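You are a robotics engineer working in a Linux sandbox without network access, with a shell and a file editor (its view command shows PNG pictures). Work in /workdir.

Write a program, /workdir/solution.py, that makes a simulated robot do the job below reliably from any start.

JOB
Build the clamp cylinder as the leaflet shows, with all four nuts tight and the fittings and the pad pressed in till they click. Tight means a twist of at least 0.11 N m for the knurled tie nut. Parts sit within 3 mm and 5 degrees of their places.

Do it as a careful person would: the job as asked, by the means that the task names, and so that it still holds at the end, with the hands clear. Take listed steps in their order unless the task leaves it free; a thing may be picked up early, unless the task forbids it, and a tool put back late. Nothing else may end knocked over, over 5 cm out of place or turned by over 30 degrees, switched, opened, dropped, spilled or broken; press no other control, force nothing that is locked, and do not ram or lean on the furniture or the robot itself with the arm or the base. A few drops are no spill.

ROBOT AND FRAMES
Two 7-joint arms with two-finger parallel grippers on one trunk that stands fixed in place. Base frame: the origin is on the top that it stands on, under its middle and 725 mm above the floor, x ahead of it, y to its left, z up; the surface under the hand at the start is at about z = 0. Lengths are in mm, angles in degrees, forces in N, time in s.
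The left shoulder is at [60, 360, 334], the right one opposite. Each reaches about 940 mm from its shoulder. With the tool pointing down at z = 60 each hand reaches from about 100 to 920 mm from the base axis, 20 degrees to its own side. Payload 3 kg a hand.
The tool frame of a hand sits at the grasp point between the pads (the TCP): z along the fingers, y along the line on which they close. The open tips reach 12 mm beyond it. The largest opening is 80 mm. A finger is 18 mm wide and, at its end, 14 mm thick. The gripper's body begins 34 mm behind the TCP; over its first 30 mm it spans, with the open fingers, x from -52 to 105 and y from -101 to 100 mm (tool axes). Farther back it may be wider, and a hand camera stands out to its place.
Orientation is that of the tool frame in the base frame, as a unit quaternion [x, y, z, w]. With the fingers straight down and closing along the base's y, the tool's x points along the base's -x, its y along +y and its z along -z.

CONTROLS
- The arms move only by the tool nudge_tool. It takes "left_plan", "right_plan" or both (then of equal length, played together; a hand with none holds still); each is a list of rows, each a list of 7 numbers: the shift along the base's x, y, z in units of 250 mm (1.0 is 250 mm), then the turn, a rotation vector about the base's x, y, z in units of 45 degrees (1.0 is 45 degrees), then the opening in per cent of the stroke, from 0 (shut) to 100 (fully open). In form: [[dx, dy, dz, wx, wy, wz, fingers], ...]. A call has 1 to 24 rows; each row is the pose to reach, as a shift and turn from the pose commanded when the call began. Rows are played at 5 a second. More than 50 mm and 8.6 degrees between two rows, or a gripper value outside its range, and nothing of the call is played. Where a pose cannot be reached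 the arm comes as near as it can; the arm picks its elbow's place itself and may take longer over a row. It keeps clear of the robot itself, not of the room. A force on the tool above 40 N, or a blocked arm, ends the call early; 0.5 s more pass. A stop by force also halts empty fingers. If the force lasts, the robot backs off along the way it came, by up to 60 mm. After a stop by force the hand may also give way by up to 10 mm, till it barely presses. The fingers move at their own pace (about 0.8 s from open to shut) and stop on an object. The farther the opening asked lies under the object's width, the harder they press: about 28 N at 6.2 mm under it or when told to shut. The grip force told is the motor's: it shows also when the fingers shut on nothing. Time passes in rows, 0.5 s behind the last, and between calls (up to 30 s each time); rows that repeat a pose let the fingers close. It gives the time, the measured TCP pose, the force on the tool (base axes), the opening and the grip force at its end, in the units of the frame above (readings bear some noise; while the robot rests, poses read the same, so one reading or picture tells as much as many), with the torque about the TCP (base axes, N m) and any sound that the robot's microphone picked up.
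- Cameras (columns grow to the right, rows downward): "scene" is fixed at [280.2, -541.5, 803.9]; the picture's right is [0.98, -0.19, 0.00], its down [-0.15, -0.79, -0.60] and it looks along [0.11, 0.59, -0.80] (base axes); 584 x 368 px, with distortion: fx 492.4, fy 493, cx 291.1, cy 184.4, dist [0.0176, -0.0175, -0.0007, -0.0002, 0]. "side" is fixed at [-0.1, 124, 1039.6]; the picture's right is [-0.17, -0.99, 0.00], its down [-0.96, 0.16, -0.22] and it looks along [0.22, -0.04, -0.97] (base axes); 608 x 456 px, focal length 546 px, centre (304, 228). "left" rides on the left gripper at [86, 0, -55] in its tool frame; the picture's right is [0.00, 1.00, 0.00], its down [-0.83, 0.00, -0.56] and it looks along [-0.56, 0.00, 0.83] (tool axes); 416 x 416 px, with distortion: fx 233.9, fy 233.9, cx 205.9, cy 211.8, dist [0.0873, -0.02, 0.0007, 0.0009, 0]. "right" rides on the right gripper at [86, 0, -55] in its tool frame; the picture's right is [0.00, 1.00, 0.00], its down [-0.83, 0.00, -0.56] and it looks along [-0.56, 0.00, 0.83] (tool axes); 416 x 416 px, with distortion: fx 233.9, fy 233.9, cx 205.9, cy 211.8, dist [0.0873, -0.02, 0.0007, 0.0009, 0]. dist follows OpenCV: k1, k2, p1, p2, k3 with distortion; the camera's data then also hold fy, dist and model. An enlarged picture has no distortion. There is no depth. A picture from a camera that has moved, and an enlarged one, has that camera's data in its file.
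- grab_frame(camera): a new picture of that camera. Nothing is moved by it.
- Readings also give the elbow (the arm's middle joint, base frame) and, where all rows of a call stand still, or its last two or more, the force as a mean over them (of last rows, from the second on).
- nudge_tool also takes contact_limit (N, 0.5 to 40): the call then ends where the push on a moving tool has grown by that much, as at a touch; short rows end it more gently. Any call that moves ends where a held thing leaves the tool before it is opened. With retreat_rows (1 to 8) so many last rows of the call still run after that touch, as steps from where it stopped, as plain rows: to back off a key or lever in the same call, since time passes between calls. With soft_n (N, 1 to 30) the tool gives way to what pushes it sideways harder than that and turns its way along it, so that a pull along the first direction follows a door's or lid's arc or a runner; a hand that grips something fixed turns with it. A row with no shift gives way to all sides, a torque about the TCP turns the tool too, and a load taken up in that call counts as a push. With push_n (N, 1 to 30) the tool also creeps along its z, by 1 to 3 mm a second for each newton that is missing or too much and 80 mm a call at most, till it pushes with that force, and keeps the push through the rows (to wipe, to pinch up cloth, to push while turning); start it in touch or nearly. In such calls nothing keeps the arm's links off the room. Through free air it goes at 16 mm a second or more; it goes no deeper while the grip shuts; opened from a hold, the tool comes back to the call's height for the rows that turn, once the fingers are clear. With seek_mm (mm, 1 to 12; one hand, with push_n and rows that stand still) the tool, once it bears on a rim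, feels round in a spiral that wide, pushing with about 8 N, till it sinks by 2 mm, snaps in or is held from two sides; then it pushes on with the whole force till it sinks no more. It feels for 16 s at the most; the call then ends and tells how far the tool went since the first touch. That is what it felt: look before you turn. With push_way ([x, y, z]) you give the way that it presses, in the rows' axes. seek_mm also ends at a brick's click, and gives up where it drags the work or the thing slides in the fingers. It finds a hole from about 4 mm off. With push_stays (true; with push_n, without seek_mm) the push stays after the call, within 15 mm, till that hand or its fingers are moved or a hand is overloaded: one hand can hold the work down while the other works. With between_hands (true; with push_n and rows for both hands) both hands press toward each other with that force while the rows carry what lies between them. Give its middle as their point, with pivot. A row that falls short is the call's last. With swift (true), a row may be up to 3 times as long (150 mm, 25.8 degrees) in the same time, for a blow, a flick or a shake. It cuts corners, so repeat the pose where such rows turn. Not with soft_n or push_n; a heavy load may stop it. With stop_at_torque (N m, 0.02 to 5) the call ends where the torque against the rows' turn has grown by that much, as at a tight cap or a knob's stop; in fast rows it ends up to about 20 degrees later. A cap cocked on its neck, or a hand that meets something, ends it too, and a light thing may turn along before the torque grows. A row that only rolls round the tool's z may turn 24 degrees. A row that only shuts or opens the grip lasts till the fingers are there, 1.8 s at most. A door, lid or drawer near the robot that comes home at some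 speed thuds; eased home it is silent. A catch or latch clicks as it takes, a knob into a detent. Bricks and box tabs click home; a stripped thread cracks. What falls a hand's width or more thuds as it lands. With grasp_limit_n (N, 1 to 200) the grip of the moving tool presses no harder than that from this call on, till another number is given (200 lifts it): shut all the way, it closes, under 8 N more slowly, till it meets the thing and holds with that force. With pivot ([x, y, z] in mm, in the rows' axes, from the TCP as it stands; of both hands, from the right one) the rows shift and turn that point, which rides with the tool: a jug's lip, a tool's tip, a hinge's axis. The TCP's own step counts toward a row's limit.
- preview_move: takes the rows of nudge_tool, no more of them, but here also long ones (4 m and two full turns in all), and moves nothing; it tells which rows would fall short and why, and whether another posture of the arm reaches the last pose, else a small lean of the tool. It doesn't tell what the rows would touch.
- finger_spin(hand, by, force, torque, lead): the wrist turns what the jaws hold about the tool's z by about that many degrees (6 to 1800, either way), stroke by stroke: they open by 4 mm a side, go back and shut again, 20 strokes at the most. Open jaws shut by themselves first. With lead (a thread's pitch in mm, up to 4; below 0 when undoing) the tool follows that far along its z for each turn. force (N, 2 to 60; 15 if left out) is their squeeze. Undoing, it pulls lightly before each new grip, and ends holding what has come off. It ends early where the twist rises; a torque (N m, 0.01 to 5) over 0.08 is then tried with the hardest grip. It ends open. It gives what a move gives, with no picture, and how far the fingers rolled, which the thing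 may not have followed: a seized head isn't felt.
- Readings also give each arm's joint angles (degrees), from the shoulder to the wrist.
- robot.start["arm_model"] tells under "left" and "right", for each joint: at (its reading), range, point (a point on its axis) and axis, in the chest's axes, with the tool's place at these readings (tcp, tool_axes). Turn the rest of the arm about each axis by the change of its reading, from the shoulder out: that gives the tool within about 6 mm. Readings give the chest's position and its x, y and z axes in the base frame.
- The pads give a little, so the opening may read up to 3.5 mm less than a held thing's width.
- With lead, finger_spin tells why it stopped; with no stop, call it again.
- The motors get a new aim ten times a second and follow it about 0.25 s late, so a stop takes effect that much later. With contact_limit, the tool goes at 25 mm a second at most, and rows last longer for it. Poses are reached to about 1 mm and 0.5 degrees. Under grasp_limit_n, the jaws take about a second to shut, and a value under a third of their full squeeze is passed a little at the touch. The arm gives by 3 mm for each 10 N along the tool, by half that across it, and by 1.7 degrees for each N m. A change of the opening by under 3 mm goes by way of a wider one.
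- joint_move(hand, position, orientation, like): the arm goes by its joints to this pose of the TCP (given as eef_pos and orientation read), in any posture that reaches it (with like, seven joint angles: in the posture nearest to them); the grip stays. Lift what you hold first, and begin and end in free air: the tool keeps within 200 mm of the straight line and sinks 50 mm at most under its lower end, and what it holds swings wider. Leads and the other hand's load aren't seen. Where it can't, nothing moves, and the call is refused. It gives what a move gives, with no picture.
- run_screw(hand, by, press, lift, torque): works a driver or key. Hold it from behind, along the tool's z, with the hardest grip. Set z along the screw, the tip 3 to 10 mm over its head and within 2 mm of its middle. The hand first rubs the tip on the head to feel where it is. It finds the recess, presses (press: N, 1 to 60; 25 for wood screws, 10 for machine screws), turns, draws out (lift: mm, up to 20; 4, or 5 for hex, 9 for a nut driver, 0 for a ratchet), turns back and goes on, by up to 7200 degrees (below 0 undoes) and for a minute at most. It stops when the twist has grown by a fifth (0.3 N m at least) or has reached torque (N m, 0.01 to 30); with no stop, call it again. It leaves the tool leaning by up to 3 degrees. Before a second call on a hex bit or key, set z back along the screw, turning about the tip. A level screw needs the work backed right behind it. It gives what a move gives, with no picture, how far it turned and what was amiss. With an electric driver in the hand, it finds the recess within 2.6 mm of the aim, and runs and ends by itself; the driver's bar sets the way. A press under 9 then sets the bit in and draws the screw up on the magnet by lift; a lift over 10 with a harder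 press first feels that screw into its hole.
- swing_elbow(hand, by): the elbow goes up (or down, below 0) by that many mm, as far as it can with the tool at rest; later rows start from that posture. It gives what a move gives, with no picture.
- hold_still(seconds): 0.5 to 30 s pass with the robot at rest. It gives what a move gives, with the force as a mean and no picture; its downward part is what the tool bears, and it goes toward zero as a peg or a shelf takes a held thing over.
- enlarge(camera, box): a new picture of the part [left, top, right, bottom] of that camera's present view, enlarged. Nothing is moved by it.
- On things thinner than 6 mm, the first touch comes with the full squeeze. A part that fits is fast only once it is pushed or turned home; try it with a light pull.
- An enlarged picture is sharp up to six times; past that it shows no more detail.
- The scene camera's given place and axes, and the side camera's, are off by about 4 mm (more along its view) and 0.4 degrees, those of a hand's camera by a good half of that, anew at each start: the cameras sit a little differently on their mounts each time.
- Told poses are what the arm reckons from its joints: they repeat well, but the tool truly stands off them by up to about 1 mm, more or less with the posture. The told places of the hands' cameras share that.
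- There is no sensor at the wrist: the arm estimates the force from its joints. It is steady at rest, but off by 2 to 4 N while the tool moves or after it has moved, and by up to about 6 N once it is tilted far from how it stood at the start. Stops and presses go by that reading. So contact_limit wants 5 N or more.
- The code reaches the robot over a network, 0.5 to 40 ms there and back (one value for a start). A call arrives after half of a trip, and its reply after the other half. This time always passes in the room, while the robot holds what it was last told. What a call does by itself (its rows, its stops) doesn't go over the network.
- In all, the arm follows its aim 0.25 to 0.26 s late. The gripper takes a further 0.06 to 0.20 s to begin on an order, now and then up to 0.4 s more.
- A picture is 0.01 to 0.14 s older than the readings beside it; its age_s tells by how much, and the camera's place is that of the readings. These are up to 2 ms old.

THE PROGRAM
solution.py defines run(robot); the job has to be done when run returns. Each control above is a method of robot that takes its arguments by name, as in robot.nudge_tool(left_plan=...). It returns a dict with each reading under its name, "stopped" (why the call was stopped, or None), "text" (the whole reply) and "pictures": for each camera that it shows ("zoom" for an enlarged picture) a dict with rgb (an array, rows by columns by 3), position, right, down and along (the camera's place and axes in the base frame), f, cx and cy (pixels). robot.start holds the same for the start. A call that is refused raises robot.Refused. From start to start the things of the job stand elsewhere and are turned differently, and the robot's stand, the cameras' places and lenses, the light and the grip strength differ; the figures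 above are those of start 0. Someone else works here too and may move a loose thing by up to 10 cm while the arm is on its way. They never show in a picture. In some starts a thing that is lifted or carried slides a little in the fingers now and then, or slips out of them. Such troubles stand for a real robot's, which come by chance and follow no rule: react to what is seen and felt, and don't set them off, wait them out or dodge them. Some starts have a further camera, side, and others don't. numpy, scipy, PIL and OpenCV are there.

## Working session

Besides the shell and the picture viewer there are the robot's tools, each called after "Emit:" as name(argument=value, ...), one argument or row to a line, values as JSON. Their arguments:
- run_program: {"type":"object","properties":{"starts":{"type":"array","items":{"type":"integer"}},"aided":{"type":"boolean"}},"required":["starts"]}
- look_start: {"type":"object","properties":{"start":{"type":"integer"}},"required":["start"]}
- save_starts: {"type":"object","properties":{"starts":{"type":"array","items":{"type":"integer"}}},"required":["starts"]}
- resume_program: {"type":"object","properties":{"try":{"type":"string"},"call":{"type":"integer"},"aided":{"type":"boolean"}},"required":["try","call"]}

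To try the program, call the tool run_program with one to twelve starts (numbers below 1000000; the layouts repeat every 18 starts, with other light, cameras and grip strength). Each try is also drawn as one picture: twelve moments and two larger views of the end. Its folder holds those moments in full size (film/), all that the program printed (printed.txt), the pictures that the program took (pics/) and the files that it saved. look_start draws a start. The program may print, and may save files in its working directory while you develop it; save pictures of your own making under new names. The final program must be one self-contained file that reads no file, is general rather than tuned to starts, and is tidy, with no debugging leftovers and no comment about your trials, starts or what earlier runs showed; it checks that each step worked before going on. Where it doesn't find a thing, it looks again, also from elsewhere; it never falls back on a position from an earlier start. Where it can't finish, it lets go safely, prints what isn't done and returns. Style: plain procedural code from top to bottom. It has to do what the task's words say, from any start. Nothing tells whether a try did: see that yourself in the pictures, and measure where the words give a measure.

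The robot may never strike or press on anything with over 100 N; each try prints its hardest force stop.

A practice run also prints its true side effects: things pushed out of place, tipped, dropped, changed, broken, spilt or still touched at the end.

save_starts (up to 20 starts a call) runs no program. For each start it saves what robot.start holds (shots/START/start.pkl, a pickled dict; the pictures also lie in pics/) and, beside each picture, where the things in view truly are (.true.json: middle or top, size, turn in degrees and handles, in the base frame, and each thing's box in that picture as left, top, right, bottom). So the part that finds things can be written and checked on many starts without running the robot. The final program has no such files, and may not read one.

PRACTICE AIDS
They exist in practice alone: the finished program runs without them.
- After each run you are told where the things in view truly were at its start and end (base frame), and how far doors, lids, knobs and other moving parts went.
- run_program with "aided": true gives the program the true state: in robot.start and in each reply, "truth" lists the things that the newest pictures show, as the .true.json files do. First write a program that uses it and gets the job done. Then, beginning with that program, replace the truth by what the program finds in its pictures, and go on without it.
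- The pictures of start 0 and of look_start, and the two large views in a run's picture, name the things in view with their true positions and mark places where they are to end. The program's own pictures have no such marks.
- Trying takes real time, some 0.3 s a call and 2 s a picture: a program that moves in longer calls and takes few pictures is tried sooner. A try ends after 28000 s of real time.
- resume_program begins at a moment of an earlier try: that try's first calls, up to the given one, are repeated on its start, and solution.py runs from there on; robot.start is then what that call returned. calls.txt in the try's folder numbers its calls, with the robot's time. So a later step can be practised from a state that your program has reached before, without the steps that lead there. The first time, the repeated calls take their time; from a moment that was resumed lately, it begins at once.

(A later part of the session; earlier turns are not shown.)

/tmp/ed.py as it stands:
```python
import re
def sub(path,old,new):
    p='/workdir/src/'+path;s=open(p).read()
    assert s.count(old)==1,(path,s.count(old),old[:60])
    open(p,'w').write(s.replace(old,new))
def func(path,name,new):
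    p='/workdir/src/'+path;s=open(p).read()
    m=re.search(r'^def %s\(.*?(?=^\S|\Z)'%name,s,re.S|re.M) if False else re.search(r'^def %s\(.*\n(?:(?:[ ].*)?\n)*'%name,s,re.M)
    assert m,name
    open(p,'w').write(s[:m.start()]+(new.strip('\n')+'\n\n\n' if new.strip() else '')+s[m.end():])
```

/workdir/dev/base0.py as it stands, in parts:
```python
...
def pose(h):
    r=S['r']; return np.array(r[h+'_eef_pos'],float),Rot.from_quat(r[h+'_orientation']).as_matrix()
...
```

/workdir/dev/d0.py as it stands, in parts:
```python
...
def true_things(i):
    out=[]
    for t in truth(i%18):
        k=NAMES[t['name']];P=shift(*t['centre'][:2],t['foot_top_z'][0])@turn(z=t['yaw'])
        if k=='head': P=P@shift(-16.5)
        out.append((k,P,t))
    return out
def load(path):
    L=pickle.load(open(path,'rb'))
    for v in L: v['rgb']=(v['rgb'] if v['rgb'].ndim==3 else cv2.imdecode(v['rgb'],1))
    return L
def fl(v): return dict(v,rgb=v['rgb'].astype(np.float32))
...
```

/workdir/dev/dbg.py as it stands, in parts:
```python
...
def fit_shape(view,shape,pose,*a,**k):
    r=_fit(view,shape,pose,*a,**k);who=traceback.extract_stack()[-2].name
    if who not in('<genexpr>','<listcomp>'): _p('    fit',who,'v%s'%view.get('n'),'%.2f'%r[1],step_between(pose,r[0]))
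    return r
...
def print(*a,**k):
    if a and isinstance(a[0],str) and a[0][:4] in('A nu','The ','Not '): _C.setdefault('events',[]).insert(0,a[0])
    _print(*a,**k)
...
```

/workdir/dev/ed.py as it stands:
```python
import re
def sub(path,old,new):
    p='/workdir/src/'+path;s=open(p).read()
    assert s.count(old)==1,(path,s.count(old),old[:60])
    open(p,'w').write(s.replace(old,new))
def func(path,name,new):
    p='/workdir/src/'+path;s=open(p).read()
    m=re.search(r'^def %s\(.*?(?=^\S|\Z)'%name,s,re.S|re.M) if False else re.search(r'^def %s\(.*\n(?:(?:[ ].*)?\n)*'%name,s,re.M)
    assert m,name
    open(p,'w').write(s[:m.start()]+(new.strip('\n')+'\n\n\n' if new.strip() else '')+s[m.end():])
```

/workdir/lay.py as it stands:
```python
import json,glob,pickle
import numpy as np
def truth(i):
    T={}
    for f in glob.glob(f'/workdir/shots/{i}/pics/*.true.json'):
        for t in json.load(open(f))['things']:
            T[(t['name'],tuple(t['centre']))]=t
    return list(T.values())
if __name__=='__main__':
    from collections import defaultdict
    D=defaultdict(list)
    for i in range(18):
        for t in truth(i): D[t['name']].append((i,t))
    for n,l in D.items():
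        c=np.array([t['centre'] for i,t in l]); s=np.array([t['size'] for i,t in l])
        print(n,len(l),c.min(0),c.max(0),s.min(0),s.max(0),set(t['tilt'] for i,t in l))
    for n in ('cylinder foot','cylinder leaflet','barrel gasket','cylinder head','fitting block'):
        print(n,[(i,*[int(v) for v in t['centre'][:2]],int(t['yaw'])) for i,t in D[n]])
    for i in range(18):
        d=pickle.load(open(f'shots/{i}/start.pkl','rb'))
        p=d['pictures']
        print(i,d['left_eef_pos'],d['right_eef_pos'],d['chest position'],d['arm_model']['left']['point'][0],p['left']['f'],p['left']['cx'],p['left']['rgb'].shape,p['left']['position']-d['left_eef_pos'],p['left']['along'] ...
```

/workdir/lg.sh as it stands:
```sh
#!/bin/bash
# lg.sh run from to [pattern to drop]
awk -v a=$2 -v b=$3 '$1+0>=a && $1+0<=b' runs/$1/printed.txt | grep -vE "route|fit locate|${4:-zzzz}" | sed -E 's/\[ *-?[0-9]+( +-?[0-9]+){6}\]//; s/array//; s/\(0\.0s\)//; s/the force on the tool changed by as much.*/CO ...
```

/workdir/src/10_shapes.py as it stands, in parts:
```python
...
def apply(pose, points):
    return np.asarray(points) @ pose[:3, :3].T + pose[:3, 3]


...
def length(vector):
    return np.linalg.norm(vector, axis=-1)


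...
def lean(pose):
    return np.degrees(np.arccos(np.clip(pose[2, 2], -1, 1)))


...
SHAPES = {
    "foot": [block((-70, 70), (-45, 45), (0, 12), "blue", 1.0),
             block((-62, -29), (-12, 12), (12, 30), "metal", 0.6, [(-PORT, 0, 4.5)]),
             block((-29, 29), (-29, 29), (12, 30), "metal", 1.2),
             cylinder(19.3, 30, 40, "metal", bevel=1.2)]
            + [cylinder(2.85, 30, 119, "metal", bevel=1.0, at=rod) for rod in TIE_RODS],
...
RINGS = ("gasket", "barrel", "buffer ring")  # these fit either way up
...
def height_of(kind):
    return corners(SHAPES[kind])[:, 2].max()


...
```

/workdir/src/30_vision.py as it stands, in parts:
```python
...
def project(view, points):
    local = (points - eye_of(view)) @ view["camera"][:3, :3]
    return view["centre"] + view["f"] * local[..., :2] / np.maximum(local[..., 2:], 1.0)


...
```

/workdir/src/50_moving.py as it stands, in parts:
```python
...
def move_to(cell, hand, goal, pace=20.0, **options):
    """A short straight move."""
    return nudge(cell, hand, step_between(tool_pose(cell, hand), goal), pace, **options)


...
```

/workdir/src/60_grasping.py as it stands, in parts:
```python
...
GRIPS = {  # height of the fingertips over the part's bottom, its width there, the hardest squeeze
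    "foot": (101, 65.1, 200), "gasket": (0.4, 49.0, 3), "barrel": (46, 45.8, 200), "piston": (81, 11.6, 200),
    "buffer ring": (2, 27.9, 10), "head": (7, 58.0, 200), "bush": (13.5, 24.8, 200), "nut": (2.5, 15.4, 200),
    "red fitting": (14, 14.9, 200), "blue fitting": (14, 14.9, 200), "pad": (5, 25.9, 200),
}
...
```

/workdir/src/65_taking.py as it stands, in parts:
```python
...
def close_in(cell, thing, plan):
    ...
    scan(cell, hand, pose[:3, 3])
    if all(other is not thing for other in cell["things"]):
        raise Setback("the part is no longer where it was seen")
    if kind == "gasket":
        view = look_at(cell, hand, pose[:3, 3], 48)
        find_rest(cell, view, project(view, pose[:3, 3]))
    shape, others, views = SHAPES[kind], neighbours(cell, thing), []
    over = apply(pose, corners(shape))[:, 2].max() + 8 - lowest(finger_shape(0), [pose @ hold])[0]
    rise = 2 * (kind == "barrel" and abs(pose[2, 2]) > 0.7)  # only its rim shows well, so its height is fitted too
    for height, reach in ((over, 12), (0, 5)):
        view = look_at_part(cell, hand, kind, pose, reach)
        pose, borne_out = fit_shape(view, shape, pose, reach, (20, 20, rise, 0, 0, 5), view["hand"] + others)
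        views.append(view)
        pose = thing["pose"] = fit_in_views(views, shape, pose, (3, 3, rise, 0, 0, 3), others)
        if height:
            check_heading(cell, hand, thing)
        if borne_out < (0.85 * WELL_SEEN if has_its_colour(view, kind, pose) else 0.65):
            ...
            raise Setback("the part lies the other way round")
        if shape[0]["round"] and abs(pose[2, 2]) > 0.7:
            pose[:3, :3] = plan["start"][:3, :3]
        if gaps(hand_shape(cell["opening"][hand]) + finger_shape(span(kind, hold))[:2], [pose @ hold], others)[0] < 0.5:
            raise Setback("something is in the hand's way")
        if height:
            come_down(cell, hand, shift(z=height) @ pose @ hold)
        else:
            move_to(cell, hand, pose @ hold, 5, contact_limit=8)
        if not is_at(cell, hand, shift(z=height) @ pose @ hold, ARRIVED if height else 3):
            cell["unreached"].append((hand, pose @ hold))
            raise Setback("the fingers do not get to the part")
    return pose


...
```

View /tmp/m.png

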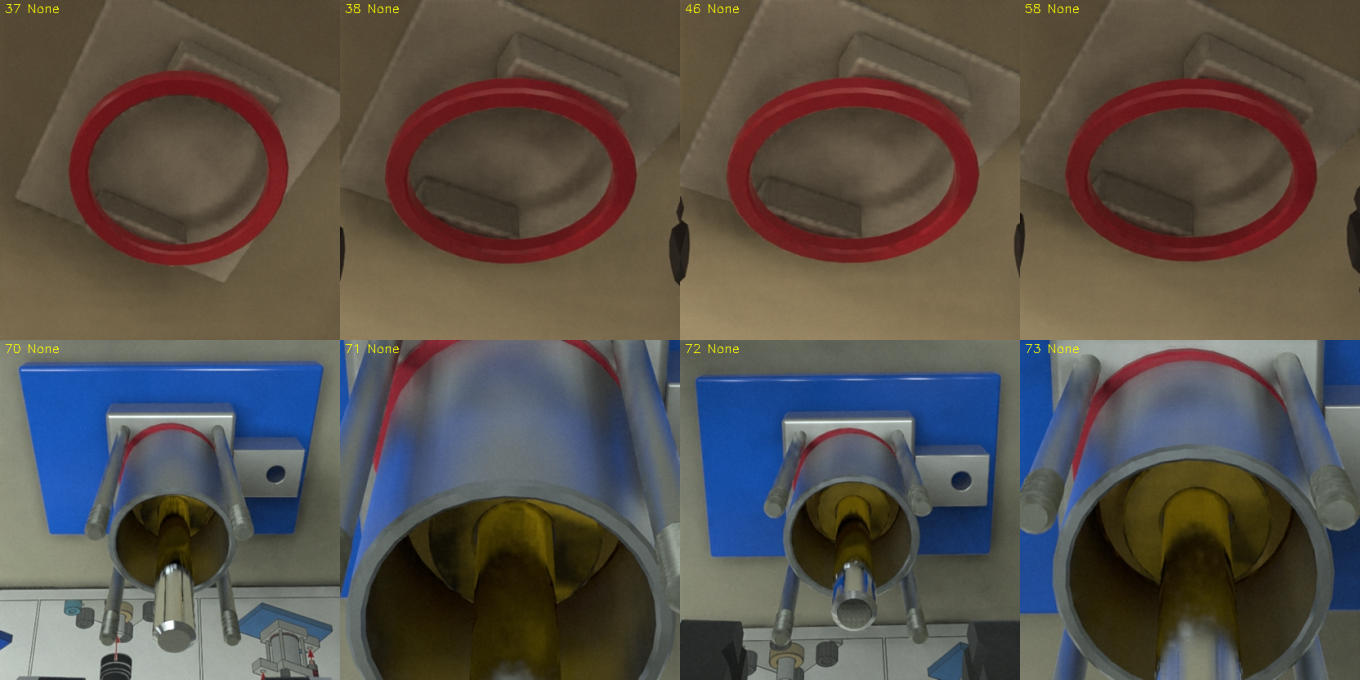

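```bash
cd /workdir && cat > dev/t22.py <<'EOF'
exec(open('/workdir/dev/d0.py').read())
import re
R={};FT=[]
for d in sorted(glob.glob('/workdir/runs/040*')+glob.glob('/workdir/runs/041*')+glob.glob('/workdir/runs/035*')):
    st=int(d.split('start')[1]);L=load(d+'/log.pkl');txt=open(d+'/printed.txt').read()
    TT=true_things(st)
    for n in map(int,re.findall(r'fit close_in v(\d+)',txt)):
        v=fl(L[n]);th=min((t for t in v['things'] if t['kind'] in GRIPS),key=lambda t:length(project(v,apply(t['pose'],[0,0,height_of(t['kind'])/2]))-np.array(v['rgb'].shape[:2])/2))
        k=th['kind'];T=[P for kk,P,t in TT if kk==k and length((P-th['pose'])[:2,3])<8]
        if not T or lean(th['pose'])>45 and k not in RINGS: continue
        o=[]
        for z in (0,2):
            P,b=fit_shape(v,SHAPES[k],th['pose'],8,(20,20,z,0,0,5),v['hand'])
            e=(P-T[0])[:3,3];x=v['tool'][:2,0]/length(v['tool'][:2,0]);o+=[b,e[:2]@x,e[0]*x[1]-e[1]*x[0],(P-th['pose'])[2,3]]
        if o[0]>0.15: R.setdefault(k,[]).append(o)
    for n in list(map(int,re.findall(r'fit locate_foot v(\d+)',txt)))[:3]:
        v=fl(L[n]);th=[t for t in v['things'] if t['kind']=='foot'][0];T=[P for kk,P,t in TT if kk=='foot' and length((P-th['pose'])[:2,3])<8]
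        if T:
            P,b=fit_shape(v,SHAPES['foot'],th['pose'],8,(20,20,2,0,0,5),v['hand']+v['load']);e=(P-T[0])[:3,3];x=v['tool'][:2,0]/length(v['tool'][:2,0]);FT.append([e[:2]@x,e[0]*x[1]-e[1]*x[0],e[2]])
for k,v in R.items():
    v=np.array(v);print('%-12s'%k,len(v),'low',np.sort(v[:,0])[:4],np.sort(v[:,4])[:4],'mean',v[:,[1,2,5,6,7]].mean(axis=0),'sd',v[:,[1,2,5,6,7]].std(axis=0))
print(np.mean(FT,axis=0),np.std(FT,axis=0))
EOF
python3 dev/t22.py
```

```text
gasket       61 low [0.27 0.34 0.34 0.35] [0.28 0.48 0.48 0.49] mean [ 0.54  0.07  0.13  0.09 -0.68] sd [1.57 0.79 1.2  0.79 0.81]
barrel       63 low [0.31 0.33 0.33 0.35] [0.32 0.33 0.33 0.35] mean [ 1.65  0.2   1.34  0.21 -0.31] sd [1.79 0.72 1.73 0.72 0.63]
piston       52 low [0.4  0.43 0.44 0.46] [0.4  0.43 0.43 0.44] mean [-0.37  0.13 -0.4   0.13 -0.18] sd [1.05 0.71 1.12 0.72 1.24]
buffer ring  51 low [0.57 0.57 0.6  0.6 ] [0.57 0.6  0.6  0.61] mean [0.73 0.01 1.43 0.04 1.44] sd [0.84 0.59 0.86 0.56 0.95]
head         60 low [0.48 0.55 0.57 0.6 ] [0.51 0.57 0.59 0.61] mean [ 0.32 -0.05  0.14 -0.05 -0.41] sd [0.7  0.49 0.66 0.49 0.41]
bush         49 low [0.54 0.55 0.56 0.57] [0.55 0.55 0.56 0.57] mean [ 0.8  -0.07  1.08 -0.06  0.48] sd [0.76 0.51 0.91 0.51 1.24]
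nut          207 low [0.41 0.42 0.43 0.46] [0.48 0.51 0.52 0.53] mean [ 0.8  -0.06  1.57 -0.06  1.39] sd [0.75 0.62 0.69 0.61 1.23]
red fitting  48 low [0.6  0.61 0.62 0.62] [0.63 0.65 0.66 0.66] mean [0.62 0.08 0.99 0.1  2.43] sd [0.67 0.58 0.7  0.58 2.19]
blue fitting 52 low [0.5  0.53 0.55 0.56] [0.51 0.53 0.55 0.57] mean [0.75 0.11 1.11 0.11 1.  ] sd [0.72 0.6  0.81 0.6  1.57]
pad          51 low [0.4  0.41 0.41 0.42] [0.48 0.51 0.53 0.54] mean [1.18 0.12 1.71 0.08 1.32] sd [0.89 0.71 0.82 0.56 1.67]
foot         12 low [0.66 0.66 0.69 0.69] [0.66 0.66 0.69 0.7 ] mean [ 0.7   0.09  0.67  0.1  -0.31] sd [0.27 0.85 0.24 0.84 0.35]
[-0.12  0.09 -0.77] [0.64 0.82 0.48]
```

```bash
cd /workdir && cat > /tmp/p.py <<'EOF'
exec(open('dev/ed.py').read())
f='65_taking.py'
sub(f,'rise = 2 * (kind == "barrel" and abs(pose[2, 2]) > 0.7)  # only its rim shows well, so its height is fitted too','rise = 2 * (kind in ("gasket", "barrel") and abs(pose[2, 2]) > 0.7)  # a wide, thin rim fits only at its seeming height')
sub(f,'''        else:
            move_to(cell, hand, pose @ hold, 5, contact_limit=8)''','''        else:
            pose[2, 3] = plan["start"][2, 3]
            move_to(cell, hand, pose @ hold, 5, contact_limit=8)''')
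EOF
python3 /tmp/p.py; for d in runs/041*; do echo -n "${d: -3} "; awk '/=====/{k=substr($4,1,3)} /fit close_in/{if(k=="bar"||k=="gas"||k=="pis")printf "%s:%s ",k,$5}' $d/printed.txt; echo; done; ./lg.sh 041_start143 60 100 "recognise.*None" | head -24;  ./lg.sh 041_start142 262 330 "recognise.*None|fit_in" | head -40; cat dev/t15.py
```

```text
133 gas:0.65 gas:0.57 bar:0.63 bar:0.64 pis:0.59 pis:0.50 
134 gas:0.63 gas:0.53 bar:0.63 bar:0.64 pis:0.52 pis:0.50 
135 gas:0.50 gas:0.34 gas:0.55 gas:0.34 gas:0.52 gas:0.34 gas:0.48 gas:0.38 bar:0.58 bar:0.60 pis:0.52 pis:0.47 
136 gas:0.64 gas:0.60 bar:0.61 bar:0.70 pis:0.54 pis:0.51 
137 gas:0.65 gas:0.54 bar:0.53 bar:0.52 pis:0.58 pis:0.55 
138 gas:0.69 gas:0.59 bar:0.57 bar:0.60 pis:0.52 pis:0.40 
139 gas:0.65 gas:0.56 bar:0.52 bar:0.59 pis:0.44 pis:0.36 
141 gas:0.69 gas:0.51 bar:0.61 bar:0.64 pis:0.50 pis:0.52 
142 gas:0.67 gas:0.62 bar:0.69 bar:0.70 pis:0.51 pis:0.52 
143 gas:0.65 gas:0.66 gas:0.54 bar:0.47 bar:0.60 pis:0.54 pis:0.58 
 72.3 #38 r nudge 11 [429.9, -631.7, 299.7] F [-0.2, 0.1, -1.4] w 80.1 0.0 
 74.0 #39 r joint 0 [429.5, -631.2, 300.2] F [-1.6, -2.2, -0.1] w 80.1 0.0 
 76.5 #40 l nudge 9 [363.2, 482.4, 102.3] F [-2.6, -1.8, -1.2] w 60.9 0.0 
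 76.5 fit find_rest v34 0.55 [ 0. 0.2 0. 0. 0. -1. ]
 76.5 fit close_in v35 0.65 [-0.6 0.6 0. 0. 0. 0. ]
 76.5 fit_in_views ('[360.2 484.8 12. ] h-30 l0', ([-0. , 0.1, 0. , 0. , 0. , 0. ])) 
 76.5 !! Setback in close_in: something is in the hand's way
 78.6 #44 l nudge 3 [362.9, 482.9, 147.3] F [-2.4, -1.0, -2.3] w 60.9 0.2 
 78.6 add_part ========== gasket call 44 real 323
 78.6 plan_transfer ('left', 25, 'tilt 12', '[360.2 484.8 12. ] h-30 l0') (4.4s)
 83.3 #45 l nudge 9 [361.2, 485.6, 102.5] F [-1.4, -2.4, -0.3] w 60.9 0.1 
 83.3 fit find_rest v38 0.54 [-0.2 -0.3 0. 0. 0. -0.9]
 83.3 fit close_in v39 0.66 [ 0.3 -0.1 0. 0. 0. -0.1]
 83.3 fit_in_views ('[360.5 484.8 12. ] h30 l0', ([-0., 0., 0., 0., 0., -0.])) 
 87.3 #50 l nudge 6 [361.3, 485.3, 36.5] F [-1.2, -1.5, -0.2] w 60.9 0.1 
 87.3 fit close_in v40 0.54 [-0.1 0.3 0. 0. 0. 0. ]
 87.3 fit_in_views ('[360.5 484.9 12. ] h30 l0', ([ 0.1, -0.2, 0. , 0. , 0. , 0. ])) 
 88.6 #52 l nudge 3 {'cl': 8} [361.6, 485.7, 22.9] F [1.2, -1.3, 1.0] w 60.9 0.1 
 90.7 #53 l nudge 2 [361.7, 485.8, 22.8] F [1.4, -1.3, 0.7] w 48.6 3.9 
 90.7 forget gasket 
 90.7 fit check_grip v41 0.53 [ 1.4 0.3 -0.5 -0. 0.2 0. ]
 91.9 #55 l nudge 3 [361.3, 485.2, 52.4] F [-2.4, -1.0, -1.4] w 48.6 3.7 
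 91.9 vantage_near (([0., 0.]), np.float64(0.96)) 
 94.2 #56 l nudge 8 [378.0, 229.8, 180.1] F [-0.5, 0.2, 0.0] w 48.6 3.7 
 262.8 #184 l nudge 4 {'cl': 8} [200.9, -7.3, 14.9] F [-0.8, 2.2, 0.4] w 27.9 0.1 
 264.2 #185 l nudge 2 [200.9, -7.3, 14.9] F [-0.4, 3.2, -0.8] w 14.1 34.6 
 264.2 forget nut 
 264.2 fit check_grip v93 0.62 [ 0.7 0.1 -0.1 -0. -1.5 0. ]
 265.4 #187 l nudge 3 [201.8, -6.5, 44.8] F [-1.4, 1.9, -0.5] w 14.1 35.0 
 265.4 vantage_near (([0., 0.]), np.float64(0.98)) (0.1s)
 268.1 #188 l nudge 11 [514.0, 27.5, 158.9] F [-1.5, 3.0, 0.2] w 0.0 27.1 thud row 11: the held thing left the tool; the commanded pose is now the measured one
 268.1 !! Setback in travel: the hand was stopped on its way
 269.1 #189 l nudge 1 [512.5, 25.9, 158.8] F [-0.7, 2.0, 1.9] w 20.0 0.1 
 270.2 #190 l nudge 3 [512.4, 26.0, 203.6] F [-1.5, -0.1, -0.5] w 20.0 0.1 
 270.2 add_part ========== nut call 190 real 746
 270.2 look_over [357.6 10.5 79.5]
 271.7 #191 l nudge 4 [348.1, 19.6, 191.0] F [-0.5, 1.8, 1.4] w 20.0 0.0 
 271.7 find_leaflet (0.0, False) 
 271.7 recognise v95 ['nut', 'pad'] [0] -> ('nut', 0.57, '[344.4 9.6 0. ] h0 l0') (0.9s)
 271.7 plan_transfer ('left', 14, 'tilt 0', '[336.8 -57.6 0. ] h-0 l0') (1.1s)
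 276.8 #195 l nudge 7 [336.3, -57.8, 94.3] F [-2.2, 3.2, 0.0] w 27.1 0.1 
 276.8 fit close_in v98 0.63 [-0.3 0.1 0. 0. 0. -0. ]
 278.8 #198 l nudge 6 [336.8, -57.5, 32.8] F [-3.1, 2.9, 0.4] w 27.1 0.0 
 278.8 fit close_in v99 0.01 [-4.5 2.5 0. 0. 0. 0. ]
 278.8 forget nut 
 278.8 recognise v101 ['nut', 'pad'] [0] -> ('nut', 0.66, '[279.5 -17.9 0. ] h2 l0') (0.1s)
 278.8 !! Setback in close_in: the part is no longer where it was seen
 280.6 #202 l nudge 5 [336.8, -57.6, 100.2] F [-0.9, 1.9, 0.3] w 27.1 0.1 
 280.6 add_part ========== nut call 202 real 766
 280.6 plan_transfer ('left', 14, 'tilt 0', '[ 247.1 -111.1 0. ] h0 l0') (1.2s)
 283.2 #203 l nudge 4 [246.5, -110.8, 94.7] F [-0.2, 2.5, 2.4] w 27.1 0.0 
 284.8 #204 l joint 0 [246.6, -110.9, 94.8] F [-2.6, 1.0, 0.0] w 27.1 0.0 
 284.8 fit close_in v103 0.64 [ 1. -1.5 0. 0. 0. 0. ]
 286.7 #207 l nudge 6 [248.2, -112.4, 32.9] F [-2.5, 3.7, 0.1] w 27.1 0.0 
 286.7 fit close_in v104 0.68 [ 0.3 -0. 0. 0. 0. 0.1]
 288.3 #209 l nudge 4 {'cl': 8} [248.1, -112.7, 14.6] F [-1.1, 1.7, 0.7] w 27.1 0.0 
 289.6 #210 l nudge 2 [248.1, -113.0, 14.6] F [-0.7, 0.9, 0.9] w 13.2 34.9 
 289.6 forget nut 
 289.6 fit check_grip v105 0.70 [ 1. 0. -0.2 -0. -0.7 0. ]
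 290.8 #212 l nudge 3 [248.3, -112.5, 43.5] F [-0.6, 1.2, -0.8] w 13.2 35.2 
 290.8 vantage_near (([0., 0.]), np.float64(0.98)) (0.1s)
 293.9 #213 l nudge 12 [601.8, 34.4, 183.2] F [0.4, 0.8, -0.1] w 13.2 35.2 
 293.9 fit check_grip v107 0.63 [-0.1 0. 0. -0. -0.1 -0. ]
 296.1 #216 l nudge 4 [600.3, 35.0, 141.3] F [-0.6, 0.8, 0.9] w 13.2 35.4 
# replays the seat check and the grip check on logged pictures
exec(open('/workdir/dev/d0.py').read())
import collections
P=collections.defaultdict(list)
for r in sorted(glob.glob('runs/%s/log.pkl'%sys.argv[1])):
    L=pickle.load(open(r,'rb'))
    for v in L:
        by=v['by']
        if 'is_seated' in by and 'scan' not in by and 'locate_foot' not in by:
            v['rgb']=cv2.imdecode(v['rgb'],1);v=fl(v);st=v['built'][-1];k=st['kind']
            cell={'things':v['things'],'built':v['built'],'arm':{}}
            seat=things_of(cell,'foot')[0]['pose']@shift(*st['at'])
            s=round(100*shows_on_foot(cell,v,k,seat))
            P[k].append((s,round(100*shows_on_foot(cell,v,k,seat@shift(z=-6)))) if k=='nut' else s)
        elif 'check_grip' in by and 'seems' in v['held']:
            v['rgb']=cv2.imdecode(v['rgb'],1);v=fl(v);h=v['side'];held=dict(v['held']);b=held['pose']
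            look_at_part=lambda *a:v;tool_pose=lambda *a:v['tool'];has_slipped=lambda *a:False
            ok=check_grip({'held':{h:held},'mount':{h:inverse(v['tool'])@v['camera']}},h)
            if not ok or held['pose'] is not b: print(r,v['n'],held['kind'],ok,step_between(b,held['pose']))
for k in P: print(k,sorted(P[k])[:22 if k=='nut' else 10])
print(sorted(b for a,b in P['nut'] if a>b)[-5:])
```

```bash
cd /workdir && ls && cat mk.sh && wc -l src/* && grep -n "WELL_SEEN" src/*
```

```text
dev
dr.sh
ev.sh
lay.py
laydraw.py
lg.sh
mk.sh
mont.py
pics
runs
shots
solution.py
src
start0
#!/bin/bash
# mk.sh [extra files]: solution.py = src + extras
cd /workdir; cat src/*.py "$@" > solution.py; python3 -c "import ast;ast.parse(open('/workdir/solution.py').read())"; wc -l solution.py
  258 src/10_shapes.py
   59 src/20_robot.py
   49 src/25_arm.py
  217 src/30_vision.py
  305 src/40_finding.py
  218 src/50_moving.py
  167 src/60_grasping.py
   59 src/62_searching.py
  187 src/65_taking.py
  504 src/70_assembly.py
 2023 total
src/40_finding.py:3:WELL_SEEN, CLEARLY_SEEN = 0.42, 0.52
src/40_finding.py:128:        needed = WELL_SEEN + 0.12 * (on_side and shape[0]["colour"] in ("metal", "black"))
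src/40_finding.py:165:    if borne_out > max([0.8 * WELL_SEEN] + [old["support"] - 0.15 for old in things_of(cell, kind)]):
src/65_taking.py:48:    recognised = borne_out > 0.8 * WELL_SEEN
src/65_taking.py:76:        if borne_out < (0.85 * WELL_SEEN if has_its_colour(view, kind, pose) else 0.65):
src/70_assembly.py:39:    if borne_out < WELL_SEEN * np.clip(framed + 0.25, 0.7, 0.92):
src/70_assembly.py:178:    if shows_on_foot(cell, view, "nut", on_head) > max(WELL_SEEN, shows_on_foot(cell, view, "nut", seat)) + 0.12:
src/70_assembly.py:196:        if shows_on_foot(cell, view, step["kind"], seat) > WELL_SEEN:
src/70_assembly.py:294:    if borne_out > 0.8 * WELL_SEEN:
```

```bash
cd /workdir && cat src/65_taking.py && sed -n 1,260p src/70_assembly.py
```

```text
# ---------------------------------------------------------------- taking and putting down

SLANTS = (0, 6, 12, 90, 101)  # from these a part settles upright or on its side when it is let go


def look_at_part(cell, hand, kind, pose, margin=6):
    return look_at(cell, hand, apply(pose, corners(SHAPES[kind])), margin)


def open_fingers(cell, hand, opening):
    cell["held"][hand] = None
    set_fingers(cell, hand, opening, grasp_limit_n=200)


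def busy_hand(cell):
    return next((hand for hand in HANDS if cell["held"][hand]), None)


def has_slipped(cell, hand):
    return width(cell, hand) < cell["held"][hand]["width"] - 6


def check_grip(cell, hand):
    """Looks how far the held part has sunk or tipped between the pads since the first look, and takes note of it.

    Tells whether its pose is still known well enough to set it in.
    """
    held, tool = cell["held"][hand], tool_pose(cell, hand)
    if has_slipped(cell, hand):
        raise Setback("the part has slipped out of the fingers")
    shape, before = SHAPES[held["kind"]], held.get("seems", held["pose"])
    view = look_at_part(cell, hand, held["kind"], tool @ held["pose"], 9)
    view, fingers = dict(view, camera=cell["mount"][hand]), [(view["hand"][0][0], shift())]
    sinking, level = np.array([-tool[2, :3] * [1, 0, 1], np.zeros(3)]), tool[:2, :3]
    freedom = np.zeros((6, 6))
    freedom[:3, 0], freedom[:3, 1:3] = 2 * sinking[0], 0.6 * level.T
    freedom[:, 3] = step_between(before, turn(y=3) @ before)
    if "seems" not in held:
        held["seems"], held["support"] = fit_shape(view, shape, before, 2.5, freedom, fingers, level)
        return True
    seems, borne_out = fit_shape(view, shape, before, 0, freedom, fingers)
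    if borne_out < 0.85 * held["support"]:
        fits = [fit_shape(view, shape, turn(y=tilt) @ before, 10, freedom, fingers, sinking) for tilt in range(-30, 31, 6)]
        seems, borne_out = max(fits + [(seems, borne_out + 0.08)], key=lambda fit: fit[1])
    slide, edges = seems @ inverse(before), outline(shape, before, eye_of(view), fingers)
    pixels, across = edge_pixels(view, edges)
    change = abs(((project(view, apply(slide, edges[:, :3])) - pixels) * across).sum(axis=1))
    recognised = borne_out > 0.8 * WELL_SEEN
    if recognised and change.sum() > 0.45 * len(change) * pixels_per_mm(view, before[:3, 3]):
        held.update(pose=slide @ held["pose"], seems=seems)
    return recognised and lean(slide) < 10


def close_in(cell, thing, plan):
    """Brings open fingers round a part, looking at it on the way; returns the part's pose."""
    hand, hold, pose, kind = plan["hand"], plan["hold"], plan["start"], thing["kind"]
    take_over(cell, hand)
    cell["opening"][hand] = span(kind, hold) + FINGER_ROOM
    travel(cell, hand, shift(z=80) @ pose @ hold)
    scan(cell, hand, pose[:3, 3])
    if all(other is not thing for other in cell["things"]):
        raise Setback("the part is no longer where it was seen")
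    if kind == "gasket":
        view = look_at(cell, hand, pose[:3, 3], 48)
        find_rest(cell, view, project(view, pose[:3, 3]))
    shape, others, views = SHAPES[kind], neighbours(cell, thing), []
    over = apply(pose, corners(shape))[:, 2].max() + 8 - lowest(finger_shape(0), [pose @ hold])[0]
    rise = 2 * (kind in ("gasket", "barrel") and abs(pose[2, 2]) > 0.7)  # a wide, thin rim fits only at its seeming height
    for height, reach in ((over, 12), (0, 5)):
        view = look_at_part(cell, hand, kind, pose, reach)
        pose, borne_out = fit_shape(view, shape, pose, reach, (20, 20, rise, 0, 0, 5), view["hand"] + others)
        views.append(view)
        pose = thing["pose"] = fit_in_views(views, shape, pose, (3, 3, rise, 0, 0, 3), others)
        if height:
            check_heading(cell, hand, thing)
        if borne_out < (0.85 * WELL_SEEN if has_its_colour(view, kind, pose) else 0.65):
            cell["mistaken"].append((kind, plan["start"][:3, 3]))
            forget(cell, thing)
            scan(cell, hand, pose[:3, 3], kind)
            raise Setback("the part is no longer where it was seen")
        if not np.allclose(pose, thing["pose"]):
            raise Setback("the part lies the other way round")
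        if shape[0]["round"] and abs(pose[2, 2]) > 0.7:
            pose[:3, :3] = plan["start"][:3, :3]
        if gaps(hand_shape(cell["opening"][hand]) + finger_shape(span(kind, hold))[:2], [pose @ hold], others)[0] < 0.5:
            raise Setback("something is in the hand's way")
        if height:
            come_down(cell, hand, shift(z=height) @ pose @ hold)
        else:
            pose[2, 3] = plan["start"][2, 3]
            move_to(cell, hand, pose @ hold, 5, contact_limit=8)
        if not is_at(cell, hand, shift(z=height) @ pose @ hold, ARRIVED if height else 3):
            cell["unreached"].append((hand, pose @ hold))
            raise Setback("the fingers do not get to the part")
    return pose


def take_hold(cell, thing, plan):
    hand, kind = plan["hand"], thing["kind"]
    pose = close_in(cell, thing, plan)
    set_fingers(cell, hand, 0, 2, grasp_limit_n=GRIPS[kind][2])
    forget(cell, thing)
    least = height_of(kind) if abs(plan["hold"][2, 1]) > 0.7 else GRIPS[kind][1]
    if not least - 4 < width(cell, hand) < span(kind, plan["hold"]) + 1.2:
        cell["unreached"].append((hand, pose @ plan["hold"]))
        open_fingers(cell, hand, span(kind, plan["hold"]) + FINGER_ROOM)
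        raise Setback("the fingers did not close on the part")
    gripped = inverse(tool_pose(cell, hand)) @ pose
    gripped[1, 3] -= apply(gripped, [0, 0, height_of(kind) / 2])[1]
    cell["held"][hand] = {"kind": kind, "pose": gripped, "width": width(cell, hand), "tries left": 2}
    cell["things"] = [other for other in cell["things"] if loose_count(cell, other["kind"])]


def pick_up(cell, thing, plan):
    take_hold(cell, thing, plan)
    check_grip(cell, plan["hand"])
    if nudge(cell, plan["hand"], [0, 0, 30], 10)["stopped"]:
        raise Setback("the part did not come up with the hand")


def leave_on_table(cell, hand):
    """Lets the held part go and looks how it has come to rest."""
    held = cell["held"][hand]
    pose = cell["last seen"][held["kind"]] = tool_pose(cell, hand) @ held["pose"]
    open_fingers(cell, hand, held["width"] + FINGER_ROOM)
    nudge(cell, hand, [0, 0, 70], 12)
    scan(cell, hand, pose[:3, 3])


def put_down(cell, hand, goal):
    """Sets the held part on the table at a pose, if a look shows that place free."""
    held = cell["held"][hand]
    travel(cell, hand, shift(z=80) @ goal @ inverse(held["pose"]))
    scan(cell, hand, goal[:3, 3])
    check_grip(cell, hand)
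    tool = shift(z=0.3 - lowest(SHAPES[held["kind"]], [goal])[0]) @ goal @ inverse(held["pose"])
    tool = shift(z=max(0, 2 - lowest(hand_shape(OPEN), [tool])[0])) @ tool
    if min(gaps(shape, [pose], surroundings(cell))[0]
           for shape, pose in ((hand_shape(held["width"]), tool), (SHAPES[held["kind"]], goal))) < 0:
        raise Setback("the place for setting the part down is not free")
    come_down(cell, hand, shift(z=25) @ tool)
    move_to(cell, hand, shift(z=-0.3) @ tool, 2.5, contact_limit=6)
    leave_on_table(cell, hand)


def give_back(cell, hand):
    """Sets the held part down at a free place, as near to upright as its grasp allows."""
    for drop, slant in itertools.product((4, 16), sorted(SLANTS + (25, 40, 180))):
        places = shift(z=drop) @ free_places(cell, cell["held"][hand]["kind"], slant)
        index = best_goal(cell, hand, places)
        if index is not None:
            put_down(cell, hand, places[index])
            return
    raise Setback("there is no place to set the part down")


def can_be_stood_up(cell, thing, poses):
    """For each pose of a part on its side, whether a hand gets at it from its top end."""
    depth, thickness, _ = GRIPS[thing["kind"]]
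    tools = [shift(*apply(pose, [0, 0, depth + 12])[:2], 18) @ pointing_down(np.degrees(np.arctan2(*pose[1::-1, 2])), 48)
             for pose in poses]
    costs = awkwardness(cell, HANDS, tools, thickness + FINGER_ROOM, surroundings(cell, thing), 12)
    return np.min([cost for cost, _ in costs.values()], axis=0) < 45


def make_handy(cell, thing):
    """Takes a part that cannot go straight to its seat to a free place, if possible a quarter turn nearer to upright.

    If no hand gets at it, its nearest neighbour is taken out of the way.
    """
    now = lean(thing["pose"])
    loose = [(length((other["pose"] - thing["pose"])[:2, 3]), other) for other in cell["things"]
             if other["kind"] not in ("leaflet", *STANDS)]
    moves = [(thing, slant) for slant in SLANTS if now - 135 < slant < now - 45]
    moves += [(other, round(lean(other["pose"]))) for apart, other in sorted(loose, key=lambda pair: pair[0]) if apart < 100]
    for part, slant in moves:
        places = free_places(cell, part["kind"], slant, part)
        handy = list(itertools.compress(places, can_be_stood_up(cell, part, places))) if 45 < slant < 135 else []
        plan = handy and plan_transfer(cell, part, handy) or plan_transfer(cell, part, places)
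        if plan:
            pick_up(cell, part, plan)
            put_down(cell, plan["hand"], plan["goal"])
            return
    forget(cell, thing)
    raise Setback("no hand can take the part where it lies")


# ---------------------------------------------------------------- the leaflet's steps

def leaflet_step(kind, at, entry, guide, slack, let_go=None, clicks=False):
    """A part and its seat on the foot.

    It first meets its guide at the height entry. Within slack of its seat nothing is left on which it could catch.
    """
    return {"kind": kind, "at": np.array(at, float), "entry": entry, "guide": guide, "slack": slack,
            "let go": let_go or at[2], "clicks": clicks}


STACK = [leaflet_step("gasket", (0, 0, 30), 119, "foot", 3, let_go=95),
         leaflet_step("barrel", (0, 0, 34), 119, "foot", 2.2),
         leaflet_step("piston", (0, 0, 40), 119, "barrel", 8),
         leaflet_step("buffer ring", (0, 0, 56), 140, "piston", 3, let_go=115),
         leaflet_step("head", (0, 0, 90), 140, "foot", 1.8),
         leaflet_step("bush", (0, 0, 98), 140, "piston", 5)]
NUTS = [leaflet_step("nut", (*rod, 116), 119, "foot", 1.1) for rod in TIE_RODS]
CLICKED = [leaflet_step("red fitting", (-PORT, 0, 20), 30, "foot", 6, clicks=True),
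           leaflet_step("blue fitting", (PORT, 0, 100), 110, "head", 6, clicks=True),
           leaflet_step("pad", (0, 0, 130), 140, "piston", 6, clicks=True)]
STEPS = STACK + NUTS + CLICKED
HEAD_TOP = 110.0
ENOUGH_OF_FOOT = 0.45
DOWN = [0, 0, -1]


def locate_foot(cell, hand, views, reach):
    """Adds a picture of the foot to views and brings the foot's pose up to date."""
    foot, shape, freedom = find(cell, "foot"), shape_of(cell, "foot"), (20, 20, 1, 0, 0, 20)
    view = look_at(cell, hand, apply(foot["pose"], corners(shape)), reach)
    covers = view["hand"] + view["load"]
    fits = [fit_shape(view, shape, foot["pose"], reach, freedom, covers)]
    if fits[0][1] < CLEARLY_SEEN:
        guesses = search_pose(view, shape, [foot["pose"] @ turn(z=yaw) for yaw in range(-8, 9, 2)], reach, covers)
        fits.append(fit_shape(view, shape, guesses[0][0], 2, freedom, covers))
    pose, borne_out = max(fits, key=lambda fit: fit[1])
    framed = in_frame(view, project(view, outline(shape, pose, eye_of(view))[:, :3])).mean()
    if borne_out < WELL_SEEN * np.clip(framed + 0.25, 0.7, 0.92):
        forget(cell, foot)
        scan(cell, hand, pose[:3, 3])
        raise Setback("the foot is no longer where it was seen")
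    views.append(view)
    foot["pose"] = fit_in_views(views, shape, pose, (3, 3, 2, 0, 0, 2))
    return foot["pose"]


def foot_in_sight(cell, hand, tool):
    """The share of the foot's edges that, at a tool pose, the hand's camera sees past the held part."""
    held, view = cell["held"][hand], whole_view(cell, hand, tool)
    points = outline(shape_of(cell, "foot"), find(cell, "foot")["pose"], eye_of(view))[:, :3]
    covers = [(finger_shape(held["width"]), tool), (SHAPES[held["kind"]], tool @ held["pose"])]
    return np.mean(in_sight(points, eye_of(view), covers) & in_frame(view, project(view, points)))


def vantage_near(cell, hand, tool):
    """A tool pose, or one beside it if the held part hides too much of the foot there."""
    if foot_in_sight(cell, hand, tool) > ENOUGH_OF_FOOT:
        return tool
    beside = [shift(*apply(turn(z=heading(tool) + angle), [aside, 0, 0])) @ tool
              for aside in (70, 110) for angle in range(0, 360, 45)]
    costs = awkwardness(cell, [hand], beside, cell["held"][hand]["width"], surroundings(cell), 15, 0)[hand][0]
    merits = [foot_in_sight(cell, hand, pose) - (cost + length((pose - tool)[:, 3])) / 300
              for pose, cost in zip(beside, costs)]
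    return beside[np.argmax(merits)] if max(merits) > 0 else tool


def line_up(cell, hand, step):
    """Holds the part just over its guide; returns the pose of its seat."""
    kind, held, views = step["kind"], cell["held"][hand], []
    seats = alike(kind, shift(*step["at"]))
    foot = find(cell, "foot")["pose"]
    take_over(cell, hand)
    index = best_goal(cell, hand, [shift(z=step["let go"] - step["at"][2] + 1) @ foot @ pose for pose in seats])
    if index is None:
        raise Setback("the part cannot be set in with this grasp")
    seat, over = seats[index], step["entry"] - step["at"][2]
    vantage = vantage_near(cell, hand, at_height(shift(z=over + 50) @ foot @ seat @ inverse(held["pose"]), 175))
    travel(cell, hand, vantage)
    if foot_in_sight(cell, hand, vantage) > ENOUGH_OF_FOOT:
        foot = locate_foot(cell, hand, views, 15)
    if not check_grip(cell, hand):
        held["tries left"] = 0
        raise Setback("the part has tipped in the fingers")
    come_down(cell, hand, shift(z=over + 8) @ foot @ seat @ inverse(held["pose"]))
    if foot_in_sight(cell, hand, tool_pose(cell, hand)) > ENOUGH_OF_FOOT:
        foot = locate_foot(cell, hand, views, 3)
    seat = foot @ seat
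    for guide in cell["built"]:
        if guide["kind"] == step["guide"]:
            rest = [(SHAPES[part["kind"]], foot @ shift(*part["at"])) for part in cell["built"] if part is not guide]
            meant = foot @ shift(*guide["at"])
            found = fit_in_views(views, SHAPES[guide["kind"]], meant, (0.7, 0.7, 0, 0, 0, 0.7),
                                 rest + [(SHAPES["foot"], foot)])
            seat[:3, 3] = apply(found @ inverse(meant), seat[:3, 3])
    move_to(cell, hand, shift(z=over + 5) @ seat @ inverse(held["pose"]), 5)
    return seat


def height_over(cell, hand, seat):
    return (tool_pose(cell, hand) @ cell["held"][hand]["pose"])[2, 3] - seat[2, 3]


def has_clicked(cell):
    return cell["heard"].rfind("snap") > cell["heard"].rfind("pop")


def lower(cell, hand, seat, height, slack):
    """Lowers the held part to a height over its seat. Where it catches, it is pushed, then felt into its way."""
    aim, stuck = (seat @ inverse(cell["held"][hand]["pose"]))[:2, 3], 0
    for _ in range(9):
        while not stuck and height_over(cell, hand, seat) > height + 1.0 and not has_clicked(cell):
            before = height_over(cell, hand, seat)
            step = [*aim - tool_pose(cell, hand)[:2, 3], -min(before - height + (height == 0), 70)]
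            if nudge(cell, hand, step, 3, contact_limit=6)["stopped"] or height_over(cell, hand, seat) > before - 0.5:
                break
        if has_slipped(cell, hand):
            raise Setback("the part has slipped out of the fingers")
        before = height_over(cell, hand, seat)
        if before < height + slack or has_clicked(cell):
            return
        feeling = ({}, {"seek_mm": 3}, {"seek_mm": 6})[stuck]
        found = play(cell, hand, [np.zeros(3)] * 3, push_n=9, push_way=DOWN, **feeling)["stopped"]
        if found and height_over(cell, hand, seat) < height + slack + 2:
            return
        aim = tool_pose(cell, hand)[:2, 3]
        stuck = 0 if height_over(cell, hand, seat) < before - 1.5 else stuck + 1
        if stuck > 2:
            break
    raise Setback("the part does not go in")


def press_home(cell, hand):
    for push, feeling in ((14, {}), (22, {"seek_mm": 3}), (30, {"seek_mm": 5})):
        if not has_clicked(cell):
            play(cell, hand, [np.zeros(3)] * 5, push_n=push, push_way=DOWN, **feeling)
    if not has_clicked(cell):
        raise Setback("the part does not click")


def free_fall(cell, hand, step, seat):
    """How far over its seat a part has to be let go, because the hand cannot follow it further."""
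    heights = np.arange(step["let go"] - step["at"][2], -0.1, -1.0)
    tools = [shift(z=height) @ seat @ inverse(cell["held"][hand]["pose"]) for height in heights]
    blocked = gaps(hand_shape(width(cell, hand) + 3), tools, surroundings(cell)) < 3.5
    return heights[blocked.argmax()] if blocked.any() else 0.0


def set_in(cell, hand, step):
    """Takes the held part to its seat and lets it go there."""
    seat = line_up(cell, hand, step)
    cell["heard"] = ""
    try:
        lower(cell, hand, seat, free_fall(cell, hand, step, seat), step["slack"])
        if step["clicks"]:
            press_home(cell, hand)
    except Setback:
        nudge(cell, hand, [0, 0, step["entry"] - step["at"][2] + 10 - height_over(cell, hand, seat)], 6)
        raise
    open_fingers(cell, hand, GRIPS[step["kind"]][1] + FINGER_ROOM)
    nudge(cell, hand, [0, 0, max(45, 170 - tool_pose(cell, hand)[2, 3])], 15)


def shows_on_foot(cell, view, kind, pose):
    """How well a picture bears out the newest part at a pose. Black parts show faint edges, so their colour counts too."""
    shape, covers = SHAPES[kind], view["hand"] + surroundings(dict(cell, built=cell["built"][:-1]))
    if len(outline(shape, pose, eye_of(view), covers)) < 0.3 * len(outline(shape, pose, eye_of(view))):
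        return 0.0
    borne_out = fit_shape(view, shape, pose, 1, (1, 1, 0.3, 0, 0, 2), covers)[1]
    if shape[0]["colour"] == "black":
        borne_out += 0.12 if has_its_colour(view, kind, pose) else -0.12
    return borne_out


def check_thread(cell, view, seat):
    """A nut that is upside down misses the thread and slides down its rod. It then counts as a loose part again."""
    on_head = seat @ shift(z=HEAD_TOP - cell["built"][-1]["at"][2])
    if shows_on_foot(cell, view, "nut", on_head) > max(WELL_SEEN, shows_on_foot(cell, view, "nut", seat)) + 0.12:
        cell["built"].pop()
        note(cell, {"kind": "nut", "pose": on_head @ end_for_end("nut"), "support": 1.0})
        raise Setback("the nut has not caught the thread")


def is_seated(cell, hand, step):
    """Whether a picture shows the part in its seat, from where the hand is or else from above."""
    for second_look in (False, True):
        try:
            if second_look:
                hand = look_over(cell, apply(find(cell, "foot")["pose"], step["at"]))
            seat = locate_foot(cell, hand, [], 8) @ shift(*step["at"])
        except Setback:
            continue
        view = look_at_part(cell, hand, step["kind"], seat, 12)
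        if step["kind"] == "nut":
            check_thread(cell, view, seat)
        if shows_on_foot(cell, view, step["kind"], seat) > WELL_SEEN:
            return True
    return False


def fetch(cell, step):
    """Takes up the part for a step, in a grasp that suits its seat."""
    for _ in range(6):
        foot, thing = find(cell, "foot"), find(cell, step["kind"])
        seats = alike(step["kind"], foot["pose"] @ shift(*step["at"][:2], step["let go"]))
        plan = lean(thing["pose"]) < 45 and plan_transfer(cell, thing, seats)
        if plan:
            pick_up(cell, thing, plan)
            return
        make_handy(cell, thing)
    raise Setback("no grasp suits both the part and its seat")


def add_part(cell, step):
    """Fetches a part, unless a hand still holds it, sets it in and looks whether it sits."""
    kind = step["kind"]
    find(cell, "foot")
    for hand, held in cell["held"].items():
        if held and (held["tries left"] == 0 or held["kind"] != kind):
            give_back(cell, hand)
    if not busy_hand(cell):
        fetch(cell, step)
    hand = busy_hand(cell)
    cell["held"][hand]["tries left"] -= 1
    set_in(cell, hand, step)
    cell["built"].append(dict(step))
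    if not is_seated(cell, hand, step):
        part = cell["built"].pop()
        if search(cell, lambda: not is_missing(cell, kind)):
            raise Setback("the part has not stayed in its seat")
        print(f"The {kind} was felt to go in, but could not be made out in its seat.")
        cell["built"].append(part)


# ---------------------------------------------------------------- the nuts

TIGHT, TWIST_NOISE = 0.11, 0.07
CLEAR_OF_NUT, LIGHT_ON_NUT = 20.0, 12.5


def rolled(axis, height, angle):
    """The tool's pose at a height over the head, turned anticlockwise from above by an angle."""
    return axis @ shift(z=-height) @ turn(z=-angle)


def plan_turning(cell, nut):
    """How to turn a nut: the hand, its pose at the nut's bottom in the middle of a stroke, and half a stroke."""
    foot = find(cell, "foot")["pose"]
    spot = apply(foot, [*nut["at"][:2], HEAD_TOP])
    outward = heading(foot) + np.degrees(np.arctan2(nut["at"][1], nut["at"][0]))
    angles, best = np.arange(-46, 47, 11.5), {"cost": np.inf}
    for slant, facing, hand in itertools.product((0, 3, -3, 6, -6), (180, 0), HANDS):
        away = spot[:2] - cell["arm"][hand]["point"][0, :2]
        leaning = turn(*slant * np.array([away[1], -away[0]]) / length(away))
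        axis = shift(*spot) @ shift(z=13) @ leaning @ shift(z=-13) @ pointing_down(outward + facing)
        fixed = 2 * abs(slant) + 4 * (facing == 0) + 3 * is_parked(cell, hand)
        if fixed + 4 > best["cost"]:
            continue
        stroke = [rolled(axis, 24, angle) for angle in angles]
        others = surroundings(cell, find(cell, "foot"))
```

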